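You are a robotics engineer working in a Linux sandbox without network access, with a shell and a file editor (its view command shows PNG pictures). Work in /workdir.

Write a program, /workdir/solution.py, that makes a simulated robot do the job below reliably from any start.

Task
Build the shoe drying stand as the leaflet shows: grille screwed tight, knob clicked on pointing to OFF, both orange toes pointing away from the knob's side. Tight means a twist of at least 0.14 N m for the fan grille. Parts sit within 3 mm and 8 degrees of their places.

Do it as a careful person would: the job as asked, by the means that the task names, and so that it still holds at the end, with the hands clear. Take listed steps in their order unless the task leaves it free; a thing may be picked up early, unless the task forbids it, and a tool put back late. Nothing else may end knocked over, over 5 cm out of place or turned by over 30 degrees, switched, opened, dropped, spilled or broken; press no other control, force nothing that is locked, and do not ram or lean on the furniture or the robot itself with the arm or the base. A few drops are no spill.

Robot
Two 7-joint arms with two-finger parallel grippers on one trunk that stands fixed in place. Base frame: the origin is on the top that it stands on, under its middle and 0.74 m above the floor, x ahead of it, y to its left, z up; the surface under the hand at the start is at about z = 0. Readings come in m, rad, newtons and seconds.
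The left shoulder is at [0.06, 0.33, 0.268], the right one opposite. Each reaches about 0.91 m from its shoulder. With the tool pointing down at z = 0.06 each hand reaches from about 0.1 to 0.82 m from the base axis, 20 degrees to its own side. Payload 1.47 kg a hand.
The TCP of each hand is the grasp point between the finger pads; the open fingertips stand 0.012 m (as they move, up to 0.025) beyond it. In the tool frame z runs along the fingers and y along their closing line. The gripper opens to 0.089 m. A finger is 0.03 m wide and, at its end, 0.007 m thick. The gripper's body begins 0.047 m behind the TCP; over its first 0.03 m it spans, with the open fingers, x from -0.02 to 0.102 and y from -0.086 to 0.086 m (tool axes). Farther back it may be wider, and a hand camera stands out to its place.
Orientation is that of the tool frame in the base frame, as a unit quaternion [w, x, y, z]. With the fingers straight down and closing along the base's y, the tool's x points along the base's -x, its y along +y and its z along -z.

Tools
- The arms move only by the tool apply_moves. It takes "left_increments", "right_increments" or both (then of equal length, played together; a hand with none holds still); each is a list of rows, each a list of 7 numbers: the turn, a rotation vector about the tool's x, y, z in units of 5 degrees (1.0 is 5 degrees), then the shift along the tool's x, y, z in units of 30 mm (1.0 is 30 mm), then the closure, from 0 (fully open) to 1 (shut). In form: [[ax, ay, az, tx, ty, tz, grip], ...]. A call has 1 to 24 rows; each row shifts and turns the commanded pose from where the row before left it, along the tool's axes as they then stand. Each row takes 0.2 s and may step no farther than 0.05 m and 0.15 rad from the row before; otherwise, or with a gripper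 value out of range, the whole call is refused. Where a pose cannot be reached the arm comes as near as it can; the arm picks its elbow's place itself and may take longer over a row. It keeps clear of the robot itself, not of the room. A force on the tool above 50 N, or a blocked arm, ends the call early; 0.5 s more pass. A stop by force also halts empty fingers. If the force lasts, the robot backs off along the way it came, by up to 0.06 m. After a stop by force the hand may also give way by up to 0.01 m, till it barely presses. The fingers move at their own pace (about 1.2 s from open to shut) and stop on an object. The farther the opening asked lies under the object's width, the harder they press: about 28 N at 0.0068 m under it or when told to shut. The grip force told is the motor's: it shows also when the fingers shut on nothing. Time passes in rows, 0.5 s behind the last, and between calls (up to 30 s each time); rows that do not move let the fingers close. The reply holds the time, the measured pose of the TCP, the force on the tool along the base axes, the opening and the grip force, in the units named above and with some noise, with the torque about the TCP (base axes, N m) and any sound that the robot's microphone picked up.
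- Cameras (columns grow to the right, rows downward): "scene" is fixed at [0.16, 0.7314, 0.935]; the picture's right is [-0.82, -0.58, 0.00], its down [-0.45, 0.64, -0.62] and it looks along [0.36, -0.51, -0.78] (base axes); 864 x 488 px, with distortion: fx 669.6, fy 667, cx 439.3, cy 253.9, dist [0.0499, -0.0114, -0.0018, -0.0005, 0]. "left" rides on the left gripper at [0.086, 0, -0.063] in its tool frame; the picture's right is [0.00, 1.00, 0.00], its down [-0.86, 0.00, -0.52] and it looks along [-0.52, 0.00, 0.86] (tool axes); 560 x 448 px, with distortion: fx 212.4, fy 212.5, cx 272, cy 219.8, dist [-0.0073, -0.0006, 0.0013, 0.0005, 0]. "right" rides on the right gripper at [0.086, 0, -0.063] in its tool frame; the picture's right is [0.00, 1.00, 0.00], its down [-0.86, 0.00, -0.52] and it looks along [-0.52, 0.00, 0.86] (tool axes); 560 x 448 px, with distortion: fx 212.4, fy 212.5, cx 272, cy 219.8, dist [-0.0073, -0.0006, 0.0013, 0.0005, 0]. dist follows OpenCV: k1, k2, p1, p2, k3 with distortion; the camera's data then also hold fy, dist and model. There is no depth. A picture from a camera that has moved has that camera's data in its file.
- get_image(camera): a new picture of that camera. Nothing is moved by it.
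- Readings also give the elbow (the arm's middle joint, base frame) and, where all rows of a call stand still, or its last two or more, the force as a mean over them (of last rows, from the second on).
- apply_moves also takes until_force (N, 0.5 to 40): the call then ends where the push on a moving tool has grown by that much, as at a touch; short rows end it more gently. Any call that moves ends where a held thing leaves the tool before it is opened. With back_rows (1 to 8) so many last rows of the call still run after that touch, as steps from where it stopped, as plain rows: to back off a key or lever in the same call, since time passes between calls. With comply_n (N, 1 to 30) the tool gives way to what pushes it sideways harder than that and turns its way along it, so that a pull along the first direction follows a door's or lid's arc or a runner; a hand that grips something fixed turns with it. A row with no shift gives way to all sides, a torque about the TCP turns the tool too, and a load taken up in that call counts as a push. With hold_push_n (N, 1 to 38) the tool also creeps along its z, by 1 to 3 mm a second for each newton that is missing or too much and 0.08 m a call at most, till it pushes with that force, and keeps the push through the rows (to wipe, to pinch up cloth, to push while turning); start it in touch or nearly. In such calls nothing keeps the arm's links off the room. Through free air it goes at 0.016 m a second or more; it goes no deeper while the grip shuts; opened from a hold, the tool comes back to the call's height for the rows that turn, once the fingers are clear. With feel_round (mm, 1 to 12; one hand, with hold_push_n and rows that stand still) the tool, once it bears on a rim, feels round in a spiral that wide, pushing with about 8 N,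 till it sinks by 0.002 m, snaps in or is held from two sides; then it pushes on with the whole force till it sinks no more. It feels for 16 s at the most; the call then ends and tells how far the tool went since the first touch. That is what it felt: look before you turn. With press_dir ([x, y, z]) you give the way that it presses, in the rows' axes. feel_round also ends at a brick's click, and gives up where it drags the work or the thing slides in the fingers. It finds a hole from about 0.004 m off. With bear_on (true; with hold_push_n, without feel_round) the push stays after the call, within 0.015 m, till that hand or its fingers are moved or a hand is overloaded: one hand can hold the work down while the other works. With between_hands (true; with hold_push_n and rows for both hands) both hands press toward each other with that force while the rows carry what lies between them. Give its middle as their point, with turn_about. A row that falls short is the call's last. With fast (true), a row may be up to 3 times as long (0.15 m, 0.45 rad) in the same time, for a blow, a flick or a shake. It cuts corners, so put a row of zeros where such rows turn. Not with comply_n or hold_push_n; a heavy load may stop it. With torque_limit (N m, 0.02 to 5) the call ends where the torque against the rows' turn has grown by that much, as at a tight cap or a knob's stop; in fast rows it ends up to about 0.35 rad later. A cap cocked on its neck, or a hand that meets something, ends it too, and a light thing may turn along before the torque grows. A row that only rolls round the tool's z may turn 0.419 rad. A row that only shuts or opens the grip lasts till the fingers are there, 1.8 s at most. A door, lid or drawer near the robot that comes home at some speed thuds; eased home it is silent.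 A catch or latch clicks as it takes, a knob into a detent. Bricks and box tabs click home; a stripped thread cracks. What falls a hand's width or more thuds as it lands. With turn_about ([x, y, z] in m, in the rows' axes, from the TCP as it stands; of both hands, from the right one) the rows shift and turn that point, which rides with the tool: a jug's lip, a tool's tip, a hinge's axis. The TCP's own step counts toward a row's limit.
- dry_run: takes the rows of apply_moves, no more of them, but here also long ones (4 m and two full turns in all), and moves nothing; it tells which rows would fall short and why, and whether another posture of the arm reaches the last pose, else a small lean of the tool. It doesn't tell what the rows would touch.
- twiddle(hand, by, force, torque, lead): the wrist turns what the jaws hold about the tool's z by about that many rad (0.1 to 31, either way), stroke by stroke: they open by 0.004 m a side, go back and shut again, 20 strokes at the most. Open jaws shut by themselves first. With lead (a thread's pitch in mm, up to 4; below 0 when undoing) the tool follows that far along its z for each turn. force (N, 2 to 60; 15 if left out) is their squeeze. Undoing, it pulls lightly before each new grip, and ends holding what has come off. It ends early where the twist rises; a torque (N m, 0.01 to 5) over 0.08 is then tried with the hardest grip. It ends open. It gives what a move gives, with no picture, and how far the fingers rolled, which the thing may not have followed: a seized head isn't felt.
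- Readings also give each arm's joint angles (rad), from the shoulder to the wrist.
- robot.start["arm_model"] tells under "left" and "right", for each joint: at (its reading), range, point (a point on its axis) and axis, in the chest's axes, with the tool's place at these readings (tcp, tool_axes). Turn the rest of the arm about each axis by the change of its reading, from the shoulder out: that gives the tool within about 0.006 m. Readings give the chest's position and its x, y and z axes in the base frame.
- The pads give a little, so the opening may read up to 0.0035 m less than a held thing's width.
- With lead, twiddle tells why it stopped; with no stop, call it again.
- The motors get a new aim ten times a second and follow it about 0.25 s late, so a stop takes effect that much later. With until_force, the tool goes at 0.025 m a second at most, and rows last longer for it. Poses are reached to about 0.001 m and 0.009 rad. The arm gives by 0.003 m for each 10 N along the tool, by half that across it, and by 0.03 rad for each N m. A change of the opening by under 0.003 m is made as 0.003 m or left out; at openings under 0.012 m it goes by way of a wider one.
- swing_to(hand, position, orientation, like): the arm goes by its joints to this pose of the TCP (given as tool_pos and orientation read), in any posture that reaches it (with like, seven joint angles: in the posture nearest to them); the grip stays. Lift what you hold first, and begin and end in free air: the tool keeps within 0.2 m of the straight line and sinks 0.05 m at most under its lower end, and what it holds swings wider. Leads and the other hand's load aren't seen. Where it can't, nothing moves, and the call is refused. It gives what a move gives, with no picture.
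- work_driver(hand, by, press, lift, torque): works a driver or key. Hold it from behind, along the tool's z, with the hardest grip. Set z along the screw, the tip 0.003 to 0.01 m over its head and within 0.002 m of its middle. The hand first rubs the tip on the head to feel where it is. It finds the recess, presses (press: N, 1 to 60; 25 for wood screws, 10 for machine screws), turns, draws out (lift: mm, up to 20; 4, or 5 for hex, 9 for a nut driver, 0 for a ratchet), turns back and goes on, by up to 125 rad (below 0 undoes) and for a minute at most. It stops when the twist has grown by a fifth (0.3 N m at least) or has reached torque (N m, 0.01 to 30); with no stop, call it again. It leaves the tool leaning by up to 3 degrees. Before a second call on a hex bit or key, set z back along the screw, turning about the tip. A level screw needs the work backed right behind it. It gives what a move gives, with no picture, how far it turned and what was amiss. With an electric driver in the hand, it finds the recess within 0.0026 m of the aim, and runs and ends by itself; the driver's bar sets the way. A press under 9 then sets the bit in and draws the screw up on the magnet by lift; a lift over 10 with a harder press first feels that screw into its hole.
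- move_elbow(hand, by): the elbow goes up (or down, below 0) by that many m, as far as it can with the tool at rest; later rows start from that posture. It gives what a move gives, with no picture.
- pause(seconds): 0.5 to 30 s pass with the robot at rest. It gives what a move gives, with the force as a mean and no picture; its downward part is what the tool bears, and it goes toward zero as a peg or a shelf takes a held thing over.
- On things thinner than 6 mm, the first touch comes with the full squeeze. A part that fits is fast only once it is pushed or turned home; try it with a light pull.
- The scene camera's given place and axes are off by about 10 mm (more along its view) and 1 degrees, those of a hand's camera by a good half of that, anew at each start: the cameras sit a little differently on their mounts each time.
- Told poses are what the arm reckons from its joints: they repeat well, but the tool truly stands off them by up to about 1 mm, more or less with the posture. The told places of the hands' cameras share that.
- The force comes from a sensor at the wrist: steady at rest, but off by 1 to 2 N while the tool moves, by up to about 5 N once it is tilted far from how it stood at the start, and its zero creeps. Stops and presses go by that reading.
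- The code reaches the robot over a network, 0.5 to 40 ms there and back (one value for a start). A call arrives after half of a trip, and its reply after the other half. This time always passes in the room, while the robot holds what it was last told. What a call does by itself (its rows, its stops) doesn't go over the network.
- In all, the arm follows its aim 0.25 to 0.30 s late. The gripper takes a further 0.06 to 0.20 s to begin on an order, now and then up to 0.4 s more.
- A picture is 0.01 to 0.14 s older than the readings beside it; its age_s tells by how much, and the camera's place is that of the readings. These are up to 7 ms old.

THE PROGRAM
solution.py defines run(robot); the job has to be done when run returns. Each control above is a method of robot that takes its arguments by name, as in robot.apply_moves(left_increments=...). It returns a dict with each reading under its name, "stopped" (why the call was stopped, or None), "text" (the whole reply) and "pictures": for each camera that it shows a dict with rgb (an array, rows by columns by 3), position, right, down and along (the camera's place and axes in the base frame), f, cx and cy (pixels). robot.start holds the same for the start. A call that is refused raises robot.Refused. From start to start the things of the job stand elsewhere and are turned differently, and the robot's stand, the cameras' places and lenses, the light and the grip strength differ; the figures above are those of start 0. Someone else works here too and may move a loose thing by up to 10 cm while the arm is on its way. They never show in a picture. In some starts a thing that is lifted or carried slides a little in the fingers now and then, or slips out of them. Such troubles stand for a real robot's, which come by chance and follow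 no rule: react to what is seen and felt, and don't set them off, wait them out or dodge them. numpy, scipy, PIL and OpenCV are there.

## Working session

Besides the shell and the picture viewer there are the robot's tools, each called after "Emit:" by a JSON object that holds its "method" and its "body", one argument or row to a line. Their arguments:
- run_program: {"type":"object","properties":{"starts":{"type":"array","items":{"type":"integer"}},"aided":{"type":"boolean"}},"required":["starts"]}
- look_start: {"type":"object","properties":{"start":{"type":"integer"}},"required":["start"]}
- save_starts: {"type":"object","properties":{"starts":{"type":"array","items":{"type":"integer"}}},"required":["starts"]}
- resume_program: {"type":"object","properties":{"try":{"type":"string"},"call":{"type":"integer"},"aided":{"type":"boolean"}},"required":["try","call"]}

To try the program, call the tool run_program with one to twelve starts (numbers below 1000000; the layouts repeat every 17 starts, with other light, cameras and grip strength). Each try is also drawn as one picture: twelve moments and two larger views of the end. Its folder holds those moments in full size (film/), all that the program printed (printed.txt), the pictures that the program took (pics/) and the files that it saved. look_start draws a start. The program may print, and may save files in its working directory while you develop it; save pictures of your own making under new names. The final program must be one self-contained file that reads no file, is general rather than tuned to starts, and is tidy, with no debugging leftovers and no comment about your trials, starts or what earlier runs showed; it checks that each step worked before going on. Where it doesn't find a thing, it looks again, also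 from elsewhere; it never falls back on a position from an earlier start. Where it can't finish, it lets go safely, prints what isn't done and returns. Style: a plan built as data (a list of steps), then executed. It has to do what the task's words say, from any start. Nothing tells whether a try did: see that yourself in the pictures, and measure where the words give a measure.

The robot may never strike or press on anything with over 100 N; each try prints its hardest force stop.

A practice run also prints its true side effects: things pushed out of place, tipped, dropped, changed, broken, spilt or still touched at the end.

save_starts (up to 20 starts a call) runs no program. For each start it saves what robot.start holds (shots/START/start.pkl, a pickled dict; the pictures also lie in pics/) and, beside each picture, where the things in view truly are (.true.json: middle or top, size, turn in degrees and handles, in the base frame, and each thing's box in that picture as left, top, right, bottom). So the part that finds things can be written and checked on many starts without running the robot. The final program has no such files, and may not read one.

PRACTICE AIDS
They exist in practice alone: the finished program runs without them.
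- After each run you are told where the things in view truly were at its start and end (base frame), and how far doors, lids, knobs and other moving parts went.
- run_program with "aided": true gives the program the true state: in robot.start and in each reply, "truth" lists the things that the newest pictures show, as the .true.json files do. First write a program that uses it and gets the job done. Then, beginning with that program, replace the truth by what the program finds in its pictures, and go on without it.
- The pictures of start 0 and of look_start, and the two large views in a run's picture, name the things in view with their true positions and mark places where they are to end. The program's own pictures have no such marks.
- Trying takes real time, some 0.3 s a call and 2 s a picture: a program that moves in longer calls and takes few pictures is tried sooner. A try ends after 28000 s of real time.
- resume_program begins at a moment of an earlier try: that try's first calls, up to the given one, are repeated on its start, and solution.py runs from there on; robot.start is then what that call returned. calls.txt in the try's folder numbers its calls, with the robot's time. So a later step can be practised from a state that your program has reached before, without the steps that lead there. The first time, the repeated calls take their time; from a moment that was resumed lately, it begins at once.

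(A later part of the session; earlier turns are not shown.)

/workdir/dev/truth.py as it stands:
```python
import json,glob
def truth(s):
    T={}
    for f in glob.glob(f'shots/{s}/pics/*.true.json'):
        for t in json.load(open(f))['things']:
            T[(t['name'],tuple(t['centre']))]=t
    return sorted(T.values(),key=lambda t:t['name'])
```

Emit:
{"method": "run_program", "body": {
  "starts": [0],
  "aided": true
}}

```text
start 0: the program ran to its end; ended at 63 s after 61 calls; force stops 0; side effects: none; picture: runs/009_start0/film.png
truly, at the start (base frame, m): drying stand base middle [0.504, 0.044, 0.039], turned -97.0 degrees; long air duct middle [0.301, 0.311, 0.048], turned 38.0 degrees; long air duct middle [0.218, -0.067, 0.048], turned 143.0 degrees; long air duct middle [0.503, 0.373, 0.048], turned -61.0 degrees; long air duct middle [0.246, -0.208, 0.048], turned 141.0 degrees; short air duct middle [0.447, 0.265, 0.036], turned 178.0 degrees; shoe nozzle middle [0.363, 0.02, 0.029], turned 158.0 degrees; glove paddle middle [0.584, 0.39, 0.04], turned -71.0 degrees; short air duct middle [0.448, -0.169, 0.036], turned -86.0 degrees; shoe nozzle middle [0.466, -0.321, 0.029], turned 21.0 degrees; glove paddle middle [0.334, -0.183, 0.04], turned -9.0 degrees; fan wheel middle [0.412, 0.41, 0.017], turned 48.0 degrees; odor filter middle [0.347, -0.09, 0.023], turned 68.0 degrees; fan grille middle [0.166, 0.112, 0.011], turned 49.0 degrees; timer knob middle [0.312, 0.119, 0.009], turned 160.0 degrees
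truly, at the end (base frame, m): drying stand base middle [0.606, 0.022, 0.039], turned -98.0 degrees; long air duct middle [0.303, 0.312, 0.048], turned 38.0 degrees; long air duct middle [0.218, -0.067, 0.048], turned 143.0 degrees; long air duct middle [0.503, 0.373, 0.048], turned -61.0 degrees; long air duct middle [0.246, -0.208, 0.048], turned 141.0 degrees; short air duct middle [0.447, 0.265, 0.036], turned 178.0 degrees; shoe nozzle middle [0.363, 0.02, 0.029], turned 158.0 degrees; glove paddle middle [0.584, 0.39, 0.04], turned -71.0 degrees; short air duct middle [0.448, -0.169, 0.036], turned -86.0 degrees; shoe nozzle middle [0.466, -0.321, 0.029], turned 21.0 degrees; glove paddle middle [0.334, -0.183, 0.04], turned -9.0 degrees; fan wheel middle [0.412, 0.41, 0.017], turned 48.0 degrees; odor filter middle [0.347, -0.09, 0.023], turned 68.0 degrees; timer knob middle [0.312, 0.119, 0.009], turned 160.0 degrees
0.0524
drag p=[0.496, 0.0419, 0.0754] F=[-11.3, 3.9, -0.1] M=[0.25, 0.22, 0.18] []
   TRUE drying stand base [ 0.  0. 39.] -97.0 0 [0.0, 0.078] base [0.521, 0.037] -97.0
drag p=[0.5339, 0.0372, 0.0757] F=[-4.2, 0.3, -5.6] M=[-0.05, -0.03, -0.02] []
   TRUE drying stand base [ 0.  0. 39.] -97.0 0 [0.0, 0.079] base [0.553, 0.033] -97.0
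drag p=[0.562, 0.0331, 0.0785] F=[-4.8, 0.7, -5.1] M=[0.43, -0.11, 0.22] []
   TRUE drying stand base [ 0.  0. 41.] -98.0 2 [0.0, 0.082] base [0.579, 0.028] -98.0
drag p=[0.592, 0.0272, 0.0798] F=[-4.6, 1.6, -5.6] M=[-0.11, -0.03, -0.04] []
   TRUE drying stand base [ 0.  0. 42.] -98.0 2 [0.0, 0.084] base [0.607, 0.022] -98.0
{'stopped': None, 'text': 'every row is in reach', 'every row is in reach': '', 'pictures': {}}
{'stopped': None, 'text': 'left hand would fall short: row 2 (row 2: the arm is stretched; short by 0.036 m and 0.0 rad; no clear posture reaches the last pose from here; it does with the tool turned by [-0.262, 0.0, 0.0] rad about the base axes)', 'left hand would fall short': 'row 2 (row 2: the arm is stretched; short by 0.036 m and 0.0 rad; no clear posture reaches the last pose from here; it does with the tool turned by [-0.262, 0.0, 0.0] rad about the base axes)', 'pictures': {}}
{'stopped': None, 'text': 'every row is in reach', 'every row is in reach': '', 'pictures': {}}
{'stopped': None, 'text': 'left hand would fall short: row 1 (row 1: joint 7 at its end (1 is at the shoulder); short by 0.0 m and 1.588 rad; another posture of the arm reaches the last pose)', 'left hand would fall short': 'row 1 (row 1: joint 7 at its end (1 is at the shoulder); short by 0.0 m and 1.588 rad; another posture of the arm reaches the last pose)', 'pictures': {}}
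{'stopped': None, 'text': 'every row is in reach', 'every row is in reach': '', 'pictures': {}}
lift p=[0.3015, 0.3107, 0.121] F=[0.1, 0.2, 0.0] M=[-0.03, 0.01, 0.0] []
0.0338 None
lift p=[0.3016, 0.3105, 0.1199] F=[0.3, 0.0, 0.3] M=[0.01, 0.02, 0.0] []
0.0338 None
lift p=[0.3007, 0.3109, 0.1201] F=[-0.2, -0.2, -0.6] M=[0.03, -0.02, -0.01] []
0.0338 None
lift p=[0.3012, 0.3108, 0.1197] F=[0.1, 0.2, -0.5] M=[-0.03, 0.01, -0.01] []
0.0338 None
lift p=[0.3008, 0.3113, 0.1204] F=[0.0, -0.3, -0.2] M=[0.05, -0.02, 0.0] []
0.0338 None
lift p=[0.3006, 0.3104, 0.1196] F=[0.2, -0.3, -0.6] M=[0.05, 0.03, -0.01] []
0.0338 None
```

```bash
cd /workdir; cut -c1-330 $(ls -d runs/*/ | tail -1)printed.txt | head -12
```

```text
0.0524
drag p=[0.496, 0.0419, 0.0754] F=[-11.3, 3.9, -0.1] M=[0.25, 0.22, 0.18] []
   TRUE drying stand base [ 0.  0. 39.] -97.0 0 [0.0, 0.078] base [0.521, 0.037] -97.0
drag p=[0.5339, 0.0372, 0.0757] F=[-4.2, 0.3, -5.6] M=[-0.05, -0.03, -0.02] []
   TRUE drying stand base [ 0.  0. 39.] -97.0 0 [0.0, 0.079] base [0.553, 0.033] -97.0
drag p=[0.562, 0.0331, 0.0785] F=[-4.8, 0.7, -5.1] M=[0.43, -0.11, 0.22] []
   TRUE drying stand base [ 0.  0. 41.] -98.0 2 [0.0, 0.082] base [0.579, 0.028] -98.0
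drag p=[0.592, 0.0272, 0.0798] F=[-4.6, 1.6, -5.6] M=[-0.11, -0.03, -0.04] []
   TRUE drying stand base [ 0.  0. 42.] -98.0 2 [0.0, 0.084] base [0.607, 0.022] -98.0
{'stopped': None, 'text': 'every row is in reach', 'every row is in reach': '', 'pictures': {}}
{'stopped': None, 'text': 'left hand would fall short: row 2 (row 2: the arm is stretched; short by 0.036 m and 0.0 rad; no clear posture reaches the last pose from here; it does with the tool turned by [-0.262, 0.0, 0.0] rad about the base axes)', 'left hand would fall short': 'row 2 (row 2: the arm is stretched; short by 0.036
{'stopped': None, 'text': 'every row is in reach', 'every row is in reach': '', 'pictures': {}}
```

```bash
cd /workdir; ls -la . src dev runs shots | head -120; cat src/a_geometry.py
```

```text
.:
total 40
drwxr-xr-x  8 agent agent 4096 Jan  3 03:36 .
drwxr-xr-x 22 root  root  4096 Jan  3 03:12 ..
drwxr-xr-x  2 agent agent 4096 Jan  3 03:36 dev
drwxr-xr-x  2 agent agent 4096 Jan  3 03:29 pics
drwxr-xr-x 10 agent agent 4096 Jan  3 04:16 runs
drwxr-xr-x 19 agent agent 4096 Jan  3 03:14 shots
-rw-r--r--  1 agent agent 4903 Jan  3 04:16 solution.py
drwxr-xr-x  2 agent agent 4096 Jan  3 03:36 src
drwxr-xr-x  3 agent agent 4096 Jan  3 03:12 start0

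dev:
total 56
drwxr-xr-x 2 agent agent 4096 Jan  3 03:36 .
drwxr-xr-x 8 agent agent 4096 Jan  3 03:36 ..
-rw-r--r-- 1 agent agent 2009 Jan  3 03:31 ba.py
-rw-r--r-- 1 agent agent  232 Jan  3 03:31 cal0.npy
-rw-r--r-- 1 agent agent 7580 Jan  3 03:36 dims.py
-rw-r--r-- 1 agent agent 3957 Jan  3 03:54 ex_base.py
-rw-r--r-- 1 agent agent 3246 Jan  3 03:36 models.py
-rw-r--r-- 1 agent agent  624 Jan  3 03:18 mont.py
-rw-r--r-- 1 agent agent 1427 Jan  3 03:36 par.json
-rw-r--r-- 1 agent agent  605 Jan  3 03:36 showfit.py
-rw-r--r-- 1 agent agent 1194 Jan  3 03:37 t.py
-rw-r--r-- 1 agent agent  243 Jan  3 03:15 truth.py
-rw-r--r-- 1 agent agent 1399 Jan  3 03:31 u.py

runs:
total 40
drwxr-xr-x 10 agent agent 4096 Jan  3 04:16 .
drwxr-xr-x  8 agent agent 4096 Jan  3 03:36 ..
drwxr-xr-x  3 agent agent 4096 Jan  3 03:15 002_start13
drwxr-xr-x  4 agent agent 4096 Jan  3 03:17 003_start0
drwxr-xr-x  4 agent agent 4096 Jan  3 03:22 004_start0
drwxr-xr-x  4 agent agent 4096 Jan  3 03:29 005_start0
drwxr-xr-x  4 agent agent 4096 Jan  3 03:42 006_start0
drwxr-xr-x  4 agent agent 4096 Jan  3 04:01 007_start0
drwxr-xr-x  4 agent agent 4096 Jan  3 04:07 008_start0
drwxr-xr-x  4 agent agent 4096 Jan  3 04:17 009_start0

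shots:
total 76
drwxr-xr-x 19 agent agent 4096 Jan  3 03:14 .
drwxr-xr-x  8 agent agent 4096 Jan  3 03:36 ..
drwxr-xr-x  3 agent agent 4096 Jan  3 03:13 0
drwxr-xr-x  3 agent agent 4096 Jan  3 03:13 1
drwxr-xr-x  3 agent agent 4096 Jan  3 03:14 10
drwxr-xr-x  3 agent agent 4096 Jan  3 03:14 11
drwxr-xr-x  3 agent agent 4096 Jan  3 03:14 12
drwxr-xr-x  3 agent agent 4096 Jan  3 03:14 13
drwxr-xr-x  3 agent agent 4096 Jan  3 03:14 14
drwxr-xr-x  3 agent agent 4096 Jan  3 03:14 15
drwxr-xr-x  3 agent agent 4096 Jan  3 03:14 16
drwxr-xr-x  3 agent agent 4096 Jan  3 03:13 2
drwxr-xr-x  3 agent agent 4096 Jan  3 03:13 3
drwxr-xr-x  3 agent agent 4096 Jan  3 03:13 4
drwxr-xr-x  3 agent agent 4096 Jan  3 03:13 5
drwxr-xr-x  3 agent agent 4096 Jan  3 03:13 6
drwxr-xr-x  3 agent agent 4096 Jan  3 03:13 7
drwxr-xr-x  3 agent agent 4096 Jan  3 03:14 8
drwxr-xr-x  3 agent agent 4096 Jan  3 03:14 9

src:
total 16
drwxr-xr-x 2 agent agent 4096 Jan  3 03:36 .
drwxr-xr-x 8 agent agent 4096 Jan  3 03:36 ..
-rw-r--r-- 1 agent agent 7036 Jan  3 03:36 a_geometry.py
import itertools
from dataclasses import dataclass, field

import cv2
import numpy as np
from scipy import ndimage
from scipy.spatial import ConvexHull
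from scipy.spatial.transform import Rotation

MM = 0.001
HANDS = ("left", "right")


# ---------------------------------------------------------------- geometry

def frame(rotation=np.eye(3), place=(0, 0, 0)):
    pose = np.eye(4)
    pose[:3, :3], pose[:3, 3] = rotation, place
    return pose


def shift(x=0.0, y=0.0, z=0.0):
    return frame(place=(x, y, z))


def turn(axis, degrees):
    i = "xyz".index(axis)
    j, k = (i + 1) % 3, (i + 2) % 3
    pose = np.eye(4)
    pose[j, j] = pose[k, k] = np.cos(np.radians(degrees))
    pose[k, j] = np.sin(np.radians(degrees))
    pose[j, k] = -pose[k, j]
    return pose


def inverse(pose):
    return frame(pose[:3, :3].T, -pose[:3, :3].T @ pose[:3, 3])


def apply(pose, points):
    return np.asarray(points) @ pose[:3, :3].T + pose[:3, 3]


def from_step(step):
    """The pose made of a shift and a rotation vector (six numbers)."""
    return frame(cv2.Rodrigues(np.array(step[3:], float))[0], step[:3])


def to_step(pose):
    return np.r_[pose[:3, 3], Rotation.from_matrix(pose[:3, :3]).as_rotvec()]


def gap(a, b):
    """Distance (m) and angle (degrees) between two poses."""
    step = to_step(inverse(a) @ b)
    return np.linalg.norm(step[:3]), np.degrees(np.linalg.norm(step[3:]))


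def blend(a, b, share):
    return a @ from_step(to_step(inverse(a) @ b) * share)


def heading(pose):
    return np.degrees(np.arctan2(pose[1, 0], pose[0, 0]))


def wrap(degrees, period=360):
    return (degrees + period / 2) % period - period / 2


def unit(vectors):
    return vectors / (np.linalg.norm(vectors, axis=-1, keepdims=True) + 1e-12)


def dot(a, b):
    return np.einsum("...i,...i->...", a, b)


def outline(half_x, half_y, radius, z, at=(0, 0), steps=4):
    """A level rectangle with round corners, counterclockwise."""
    points = []
    for corner, (sx, sy) in enumerate([(1, 1), (-1, 1), (-1, -1), (1, -1)]):
        for angle in (corner + np.linspace(0, 1, steps)) * np.pi / 2:
            points.append((at[0] + sx * (half_x - radius) + radius * np.cos(angle),
                           at[1] + sy * (half_y - radius) + radius * np.sin(angle), z))
    return np.array(points)


def circle(radius, z, at=(0, 0), steps=32):
    angle = np.arange(steps) * 2 * np.pi / steps
    return np.c_[at[0] + radius * np.cos(angle), at[1] + radius * np.sin(angle), np.full(steps, z)]


def prism(half_x, half_y, radius, bottom, top, bevel, at=(0, 0)):
    """A block with round upright edges and a bevel round its top."""
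    return np.vstack([outline(half_x, half_y, radius, bottom, at),
                      outline(half_x, half_y, radius, top - bevel, at),
                      outline(half_x - bevel, half_y - bevel, max(radius - bevel, radius / 4), top, at)])


def drum(radius, bottom, top, at=(0, 0), steps=32):
    return np.vstack([circle(radius, bottom, at, steps), circle(radius, top, at, steps)])


def block(xs, ys, zs):
    return np.array(list(itertools.product(xs, ys, zs)), float)


def slab(profile, half, bevel, axis):
    """A convex counterclockwise profile (across, up), drawn out along x or y, with bevelled rims."""
    profile = np.array(profile, float)
    along = unit(np.roll(profile, -1, 0) - profile)
    inward = np.c_[-along[:, 1], along[:, 0]]
    before = np.roll(inward, 1, 0)
    inner = profile + bevel * (inward + before) / (1 + dot(inward, before))[:, None]
    layers = [(inner, -half), (profile, bevel - half), (profile, half - bevel), (inner, half)]
    points = np.vstack([np.c_[np.full(len(rim), offset), rim] for rim, offset in layers])
    return points if axis == "x" else points[:, [1, 0, 2]]


class Shape:
    """A union of convex solids with marks on it, given in mm.

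    A mark is a flat loop of points with the dark side on its left, seen from outside,
    and a sign: 1 if the loop is dark within, -1 if it is light within.
    """

    def __init__(self, solids, marks=()):
        self.solids = [np.asarray(solid, float) * MM for solid in solids]
        loops = [np.asarray(loop, float) * MM for loop, _ in marks]
        self.points = np.vstack(self.solids + loops)
        self.middles = np.array([(solid.min(0) + solid.max(0)) / 2 for solid in self.solids])
        self.radii = np.array([np.linalg.norm(solid - middle, axis=1).max()
                               for solid, middle in zip(self.solids, self.middles)])
        self.planes, edges, first = [], [], 0
        for number, solid in enumerate(self.solids):
            hull = ConvexHull(solid)
            self.planes.append(np.unique(hull.equations.round(6) + 0.0, axis=0))
            for face, corner in np.ndindex(hull.neighbors.shape):
                other = hull.neighbors[face, corner]
                one, two = hull.equations[face, :3], hull.equations[other, :3]
                if face < other and one @ two < 1 - 1e-9:
                    ends = np.delete(hull.simplices[face], corner) + first
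                    edges.append((ends, one, two, unit(one + two), number))
            first += len(solid)
        for loop, (_, sign) in zip(loops, marks):
            following = np.roll(loop, -1, 0)
            normal = unit(np.cross(loop, following).sum(0))
            for i, along in enumerate(unit(following - loop)):
                ends = np.array([i, (i + 1) % len(loop)]) + first
                edges.append((ends, normal, -normal, sign * np.cross(along, normal), -1))
            first += len(loop)
        self.ends, self.face, self.other_face, self.outward, self.owner = map(np.array, zip(*edges))

    def distance(self, points, reach):
        """A lower bound on the distance of points from the shape, good up to the given reach."""
        result = np.full(len(points), np.inf)
        for planes, middle, radius in zip(self.planes, self.middles, self.radii):
            near = np.linalg.norm(points - middle, axis=1) < radius + reach
            if near.any():
                result[near] = np.minimum(result[near], (points[near] @ planes[:, :3].T + planes[:, 3]).max(1))
        return result

    def hits(self, eye, rays, swell=0.0):
        """Where each ray from the eye enters each solid, in lengths of the ray (inf for a miss)."""
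        result = np.full((len(self.solids), len(rays)), np.inf)
        directions = unit(rays)
        for number, (planes, middle, radius) in enumerate(zip(self.planes, self.middles, self.radii)):
            ahead = np.maximum(directions @ (middle - eye), 0)
            near = (middle - eye) @ (middle - eye) - ahead ** 2 < (radius + swell) ** 2
            if near.any():
                rate = rays[near] @ planes[:, :3].T + 1e-12
                at = (swell - planes[:, :3] @ eye - planes[:, 3]) / rate
                enter = np.where(rate < 0, at, 0).max(1)
                leave = np.where(rate > 0, at, np.inf).min(1)
                result[number, near] = np.where(enter < leave, enter, np.inf)
        return result
```

```bash
cd /workdir; cat dev/models.py; cat dev/par.json; cat dev/dims.py
```

```text
# parametrised models for the offline measuring
PAR=dict(
 base=dict(hx=160,hy=80,r=5,deck=52,bev=1.5,rx=62,ry=46,fx=130,fy=-40,sp=13.5,spz=68,hole=10,hy0=-30,ho=27,hi=23,hz=78,sx=-74,sy=-34,sox=9.5,soy=28.5,six=6.5,siy=25.5,sz=72,kx=68,ky=-44,kr=3,kz=64,pr=2,pz=74),
 long=dict(h=17,r=4,body=80,top=96,sp=13.5,sr=4,bev=1.5,hole=10,hr=2,bb=0.7),
 short=dict(h=17,r=4,body=55,top=71,sp=13.5,sr=4,bev=1.5,hole=10,hr=2,bb=0.7),
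 nozzle=dict(h=17,r=4,c=26,y1=17,z1=26,y2=46,z2=46,y3=44,z3=58,y4=-8,z4=57,y5=-17,z5=44,bev=1.5,sx=11,s0=4,ds=8,sw=1.3,sz0=57.3,sz1=57.8),
 paddle=dict(h=17,r=4,c=26,t=8,x1=16,x2=25.5,z2=50,x3=19,z3=72,x4=8,top=80,bev=1.5),
 filter=dict(hx=6,hy=25,top=46,r=1,bev=0.6,wy=20,w0=15,w1=37),
 knob=dict(r=14,top=18,w=1,y0=3,y1=13),
 grille=dict(r=30,top=22,r1=26.5,r2=22.5,r3=20.5,r4=17,r5=15,r6=11.5),
 fan=dict(r=21,d=2,b=14,hub=7,top=34,bore=2.7,br=20.5))
def build(k,p):
    g=type('P',(),p)
    if k=='base':
        sp=[(g.rx,g.ry),(-g.rx,g.ry),(g.fx,g.fy),(-g.fx,g.fy)]
        return ([prism(g.hx,g.hy,g.r,0,g.deck,g.bev)]+[prism(g.sp,g.sp,4,g.deck,g.spz,1.5,a) for a in sp]+[drum(g.ho,g.deck,g.hz,(0,g.hy0)),block([g.sx-g.sox,g.sx+g.sox],[g.sy-g.soy,g.sy+g.soy],[g.deck,g.sz])],
          [(outline(g.hole,g.hole,2,g.spz+.05,a),1) for a in sp]+[(circle(g.hi,g.hz+.05,(0,g.hy0)),1),(outline(g.sox,g.soy,.3,g.sz+.05,(g.sx,g.sy),2),-1),(outline(g.six,g.siy,.3,g.sz+.05,(g.sx,g.sy),2),1),(circle(g.kr,g.kz,(g.kx,g.ky),12),-1),(circle(g.pr,g.pz,(0,g.hy0),12),-1)])
    if k in('long','short'):
        return [prism(g.h,g.h,g.r,0,g.body,g.bb),prism(g.sp,g.sp,g.sr,g.body,g.top,g.bev)],[(outline(g.hole,g.hole,g.hr,g.top+.05),1)]
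    if k=='nozzle':
        ms=[]
        for i in range(4):
            o=outline(g.sx,g.sw,.2,0,(0,g.s0+i*g.ds),2);o[:,2]=g.sz0+(g.sz1-g.sz0)*(o[:,1]-4)/24;ms.append((o,1))
        return [prism(g.h,g.h,g.r,0,g.c,.7),slab([(-g.h,g.c),(g.y1,g.c),(g.y2,g.z2),(g.y3,g.z3),(g.y4,g.z4),(g.y5,g.z5)],g.h,g.bev,'x')],ms
    if k=='paddle':
        return [prism(g.h,g.h,g.r,0,g.c,.7),slab([(-g.x1,g.c),(g.x1,g.c),(g.x2,g.z2),(g.x3,g.z3),(g.x4,g.top),(-g.x4,g.top),(-g.x3,g.z3),(-g.x2,g.z2)],g.t,g.bev,'y')],[]
    if k=='filter':
        w=np.array([(g.hx+.1,-g.wy,g.w0),(g.hx+.1,g.wy,g.w0),(g.hx+.1,g.wy,g.w1),(g.hx+.1,-g.wy,g.w1)])
        return [prism(g.hx,g.hy,g.r,0,g.top,g.bev)],[(w,1),(w*[-1,-1,1],1)]
    if k=='knob':
        return [drum(g.r,0,g.top)],[(outline(g.w,(g.y1-g.y0)/2,.1,g.top+.1,(0,(g.y0+g.y1)/2),2),-1)]
    if k=='grille':
        return [drum(g.r,0,g.top)],[(circle(r,g.top+.05),s) for r,s in zip((g.r1,g.r2,g.r3,g.r4,g.r5,g.r6),(1,-1,1,-1,1,-1))]
    if k=='fan':
        return [drum(g.r,0,g.d),drum(g.br,g.d,g.b),drum(g.hub,g.b,g.top)],[(circle(g.bore,g.top+.05,steps=12),1)]
def gripper(w):
    "solids in mm, tool frame; w opening in mm"
    tip=12+np.sqrt(55**2-(w/2-9)**2)-42
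    out=[block([-20,20],[-56,56],[-47,-150]),block([-38,38],[-45,45],[-110,-150])]
    for s in(1,-1):
        y=w/2
        out+=[block([-15,15],[s*y,s*(y+7)],[tip,tip-10]),block([-16,16],[s*y,s*(y+13)],[tip-7,tip-42]),
          np.vstack([block([-12,12],[s*(y+1),s*(y+18)],[tip-38]),block([-12,12],[s*(y+26)],[tip-50]),block([-12,12],[s*10,s*(y+42)],[tip-70,tip-78])])]
    return out
{"base": {"hx": 160, "hy": 80, "r": 6.86, "deck": 51.59, "bev": 4.07, "rx": 62.02, "ry": 45.77, "fx": 130.08, "fy": -40.54, "sp": 13.5, "spz": 68.0, "hole": 9.6, "hy0": -32.4, "ho": 27, "hi": 23.22, "hz": 78, "sx": -71.77, "sy": -36.73, "sox": 9.91, "soy": 28.64, "six": 7.56, "siy": 26.33, "sz": 72.73, "kx": 69.83, "ky": -45.59, "kr": 2.67, "kz": 63.72, "pr": 2.52, "pz": 74.44}, "long": {"h": 17, "r": 5.64, "body": 79.9, "top": 96, "sp": 13.44, "sr": 3.9, "bev": 3.11, "hole": 9.54, "hr": 3.24, "bb": 0.61}, "short": {"h": 17, "r": 5.07, "body": 55.77, "top": 71, "sp": 13.32, "sr": 2.72, "bev": 2.74, "hole": 9.5, "hr": 2.99, "bb": 1.01}, "nozzle": {"h": 17, "r": 5.59, "c": 26.45, "y1": 16.63, "z1": 26.0, "y2": 45.53, "z2": 46.54, "y3": 43.55, "z3": 58.16, "y4": -6.06, "z4": 57.77, "y5": -16.21, "z5": 45.13, "bev": 1.85, "sx": 10.98, "s0": 5.45, "ds": 7.98, "sw": 1.49, "sz0": 58.2, "sz1": 58.06}, "paddle": {"h": 17, "r": 5.74, "c": 23.6, "t": 8, "x1": 15.7, "x2": 25.29, "z2": 50.52, "x3": 17.68, "z3": 73.52, "x4": 8.96, "top": 80, "bev": 2.42}, "filter": {"hx": 6, "hy": 25, "top": 46, "r": 1.14, "bev": 1.63, "wy": 20.39, "w0": 13.58, "w1": 32.33}, "knob": {"r": 14, "top": 18, "w": 1.31, "y0": 2.94, "y1": 12.05}, "grille": {"r": 30, "top": 22, "r1": 26.67, "r2": 23.44, "r3": 20.49, "r4": 17.41, "r5": 14.49, "r6": 11.39}, "fan": {"r": 21, "d": 1.38, "b": 13.64, "hub": 7, "top": 34, "bore": 2.84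, "br": 20.24}}import sys;sys.path.insert(0,'dev')
import u,pickle,glob,json,os
exec(open('src/a_geometry.py').read());exec(open('dev/models.py').read())
if os.path.exists('dev/par.json'):
    for k,v in json.load(open('dev/par.json')).items(): PAR[k].update({a:b for a,b in v.items() if a in PAR[k]})
L=pickle.load(open('runs/005_start0/log.pkl','rb'));cal=np.load('dev/cal0.npy')[:12]
d0=pickle.load(open('shots/0/start.pkl','rb'))
def toolT(s,h): q=s[h+'_orientation'];return frame(Rotation.from_quat([*q[1:],q[0]]).as_matrix(),s[h+'_tool_pos'])
MOUNT={h:inverse(toolT(d0,h))@u.camT(d0['pictures'][h]) for h in HANDS}
NAME={'drying stand base':'base','long air duct':'long','short air duct':'short','shoe nozzle':'nozzle','glove paddle':'paddle','odor filter':'filter','timer knob':'knob','fan grille':'grille','fan wheel':'fan'}
def tpose(t):
    k=NAME[t['name']];return shift(*t['centre'][:2])@turn('z',t['yaw'])@shift(0,-0.0145 if k=='nozzle' else 0)
def project(p,X):
    x,y=X[...,0]/X[...,2],X[...,1]/X[...,2];k1,k2,p1,p2,k3=p['dist'];r=x*x+y*y;s=1+r*(k1+r*k2)
    return np.stack([p['cx']+p['f']*(x*s+2*p1*x*y+p2*(r+2*x*x)),p['cy']+p['fy']*(y*s+2*p2*x*y+p1*(r+2*y*y))],-1)
def samples(S,T,p,C,occ,sp=2.):
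    M=inverse(C)@T;eye=inverse(M)[:3,3];a,b=S.points[S.ends[:,0]],S.points[S.ends[:,1]];ra,rb=unit(a-eye),unit(b-eye)
    f1,f2=dot(S.face,ra),dot(S.other_face,ra);on=np.where(S.owner<0,f1<-0.3,f1*f2<0);e=np.flatnonzero(on)
    cum=np.r_[0,np.cumsum(np.linalg.norm(ra-rb,axis=1)[e]*p['f'])];s=np.arange(sp/2,cum[-1],sp);k=np.searchsorted(cum,s)-1;w=((s-cum[k])/np.diff(cum)[k])[:,None];e=e[k]
    X=a[e]*(1-w)+b[e]*w;Xc=apply(M,X);uv=project(p,Xc);t=unit(project(p,apply(M,X+unit(b[e]-a[e])*1e-4))-uv);n=np.c_[t[:,1],-t[:,0]];n*=np.sign(dot(n,project(p,apply(M,X+S.outward[e]*1e-4))-uv))[:,None]
    ok=(Xc[:,2]>0.03)&(uv>8).all(1)&(uv<[552,440]).all(1)&(np.linalg.norm(Xc[:,:2],axis=1)<1.8*Xc[:,2])
    own=S.owner[e];h=S.hits(eye,X+S.outward[e]*0.0006*(own>=0)[:,None]-eye);h[own[own>=0],np.flatnonzero(own>=0)]=np.inf
    ok&=np.where(own<0,h.min(0)>0.995,np.isinf(h.min(0)))|((own<0)&(X[:,2]>0.07)&(len(S.solids)>5)&(np.delete(h,5,0).min(0)>0.995) if len(S.solids)>5 else False)
    for So,To in occ:
        N=inverse(To)@T;ok&=So.hits(apply(N,eye),(X-eye)@N[:3,:3].T,0.0015).min(0)>1
    return e[ok],w[ok],uv[ok],n[ok],own[ok]<0
def measure(p,uv,n,mark,R):
    if 'img' not in p:
        f=p['rgb'].astype(np.float32);p['img']=cv2.GaussianBlur(np.dstack([f.mean(2),f[...,0]-f[...,1],(f[...,0]+f[...,1])/2-f[...,2]]),(0,0),0.6)
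    s=np.arange(-R-1,R+1.01,0.25);t=np.c_[-n[:,1],n[:,0]];P=0
    for o in(-1,0,1):
        q=(uv[:,None]+n[:,None]*s[:,None]+t[:,None]*o).astype(np.float32);P=P+cv2.remap(p['img'],q[...,0],q[...,1],cv2.INTER_CUBIC)/3
    G=(P[:,6:]-P[:,:-6])/1.5;g=np.where(mark[:,None],np.maximum(G[...,0],0),np.linalg.norm(G,axis=2));s=s[3:-3]
    pk=(g[:,1:-1]>g[:,:-2])&(g[:,1:-1]>=g[:,2:]);sc=pk*g[:,1:-1]*np.exp(-.5*(s[1:-1]/(R*.6))**2);i=sc.argmax(1)+1;r=np.arange(len(i))
    d=s[i]+.25*.5*(g[r,i-1]-g[r,i+1])/np.minimum(g[r,i-1]-2*g[r,i]+g[r,i+1],-1e-6);st=g[r,i]*(sc.max(1)>0)
    return np.where(st>0,d,0),np.clip((st-1.5)/8,0,1)
# views: (hand,pic,[(kind,poseid)],occluders)
poses={};views=[]
from truth import truth
T0=truth(0)
def table(tr,skip=None):
    out=[]
    for t in tr:
        if t['name'] not in NAME or t['centre'][2]>0.06: continue
        key=(NAME[t['name']],*t['centre'][:2]);poses.setdefault(key,[tpose(t),[0,1,5]]);out.append(key)
    return out
for f in sorted(glob.glob('runs/003_start0/pics/*_left.png')): views.append(('left',u.loadpic(f),table(T0),[('left',88.9,None)]))
views.append(('right',d0['pictures']['right'],table(T0),[('right',88.9,None)]))
for l in L:
    h=l['cam'];w=l['state']['left_opening']*1000;tag=l['tag'].split()[-1]
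    if h=='left' and tag in('high','hover','around','shut'):
        views.append((h,l['pic'],table(l['truth']),[('left',w,None)]))
    if tag=='shut':
        Tt=toolT(l['state'],'left');k=min(views[-1][2],key=lambda k:np.hypot(k[1]-Tt[0,3],k[2]-Tt[1,3]));G=inverse(Tt)@poses[k][0];kind=k[0]
        key=(kind,'shut');poses[key]=[poses[k][0].copy(),[0,1,5]];views[-1][2][views[-1][2].index(k)]=key
    if h=='right' and tag!='under':
        Tt=toolT(l['state'],'left');key=(kind,l['tag']);poses[key]=[Tt@G,[0,1,2,3,4,5]];views.append((h,l['pic'],[key],[('right',88.9,None),('left',w,Tt)]))
pose0={k:v[0].copy() for k,v in poses.items()}
FIX={'base':['hx','hy','sp','ho','hz'],'long':['h','top'],'short':['h','top'],'nozzle':['h'],'paddle':['h','t','top'],'filter':['hx','hy','top'],'knob':['r','top'],'grille':['r','top'],'fan':['top','r','hub']}
if __name__=='__main__':
  for it,R in enumerate(eval(sys.argv[1])):
    S={k:Shape(*build(k,PAR[k])) for k in PAR};idx={};n=12
    for k,v in poses.items(): idx[k]=n;n+=6
    dP={}
    for k in PAR:
        for a in PAR[k]:
            if a in FIX[k] or R>3.5: continue
            so,ma=build(k,{**PAR[k],a:PAR[k][a]+0.01});dP[k,a]=(n,(np.vstack(so+[m[0] for m in ma])*MM-S[k].points)*100);n+=1
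    H=np.zeros((n,n));g=np.zeros(n);allr=[];ims=[]
    for h,p,keys,grip in views:
        hi=HANDS.index(h);C=u.camT(p)@from_step(cal[6*hi:6*hi+6]);go=[(Shape(gripper(w)),u.camT(p)@inverse(MOUNT[h]) if T is None else T) for _,w,T in grip]
        vis=cv2.resize(u.gam(p['rgb'],.7),None,fx=3,fy=3,interpolation=cv2.INTER_CUBIC)
        for key in keys:
            k=key[0];T=poses[key][0]
            if np.linalg.norm(T[:3,3]-C[:3,3])>0.45: continue
            e,w,uv,nn,mark=samples(S[k],T,p,C,go+[(S[o[0]],poses[o][0]) for o in keys if o!=key])
            if len(e)<8: continue
            d,wt=measure(p,uv,nn,mark,R);wt=wt/(1+(d/(R/4))**2);allr+=list(d[wt>.1])
            if k=='fan': wt=wt*np.where(S[k].owner[e]==1,.2,1)
            for q,dd,n1,w1 in zip(uv,d,nn,wt): cv2.circle(vis,tuple(int(v) for v in(q*3+1.5)),1,(255,0,0) if w1<.1 else (0,255,0),-1)
            ip=lambda P:P[S[k].ends[e,0]]*(1-w)+P[S[k].ends[e,1]]*w
            X=ip(S[k].points);f=lambda C,T,X:dot(nn,project(p,apply(inverse(C)@T,X))-uv);cols=[];J=[]
            for i in range(6):
                D=from_step(np.eye(6)[i]*1e-5);J.append(f(C@D,T,X)*1e5);cols.append(6*hi+i)
                if i in poses[key][1]: J.append(f(C,T@D,X)*1e5);cols.append(idx[key]+i)
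            for (kk,a),(c,dp) in dP.items():
                if kk==k: J.append(f(C,T,X+ip(dp)*.01)*100);cols.append(c)
            J=np.array(J).T;H[np.ix_(cols,cols)]+=J.T@(J*wt[:,None]);g[cols]+=J.T@(wt*d)
        ims.append((vis,keys,C,p))
    H[np.arange(12),np.arange(12)]+=1e4
    for k,i in idx.items():
        pr=np.array([1/0.001**2]*3+[1/0.015**2]*3)*(1 if len(poses[k][1])==6 else .3);H[np.arange(i,i+6),np.arange(i,i+6)]+=pr;g[i:i+6]-=pr*to_step(inverse(pose0[k])@poses[k][0])
    for c,_ in dP.values(): H[c,c]+=2
    x=np.linalg.solve(H,g)
    for hi in(0,1): cal[6*hi:6*hi+6]=to_step(from_step(cal[6*hi:6*hi+6])@from_step(x[6*hi:6*hi+6]))
    for k,i in idx.items(): poses[k][0]=poses[k][0]@from_step(x[i:i+6])
    for (k,a),(c,_) in dP.items(): PAR[k][a]=round(PAR[k][a]+x[c],2)
    for k in PAR:
        for a in('bev','bb','r','sr','hr'):
            if a in PAR[k]: PAR[k][a]=max(PAR[k][a],.2)
    print(R,len(allr),np.median(np.abs(allr)).round(3),(cal*1000).round(1))
  for k in PAR: print(k,' '.join(f'{a}={b:.1f}' for a,b in PAR[k].items()))
  for k in poses:
    if len(k)==3: print(k[0],(to_step(inverse(pose0[k])@poses[k][0])[[0,1,5]]*[1000,1000,57.3]).round(1),end='; ')
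  json.dump(PAR,open('dev/par.json','w'));pickle.dump((ims,poses),open('/tmp/ims.pkl','wb'))
```

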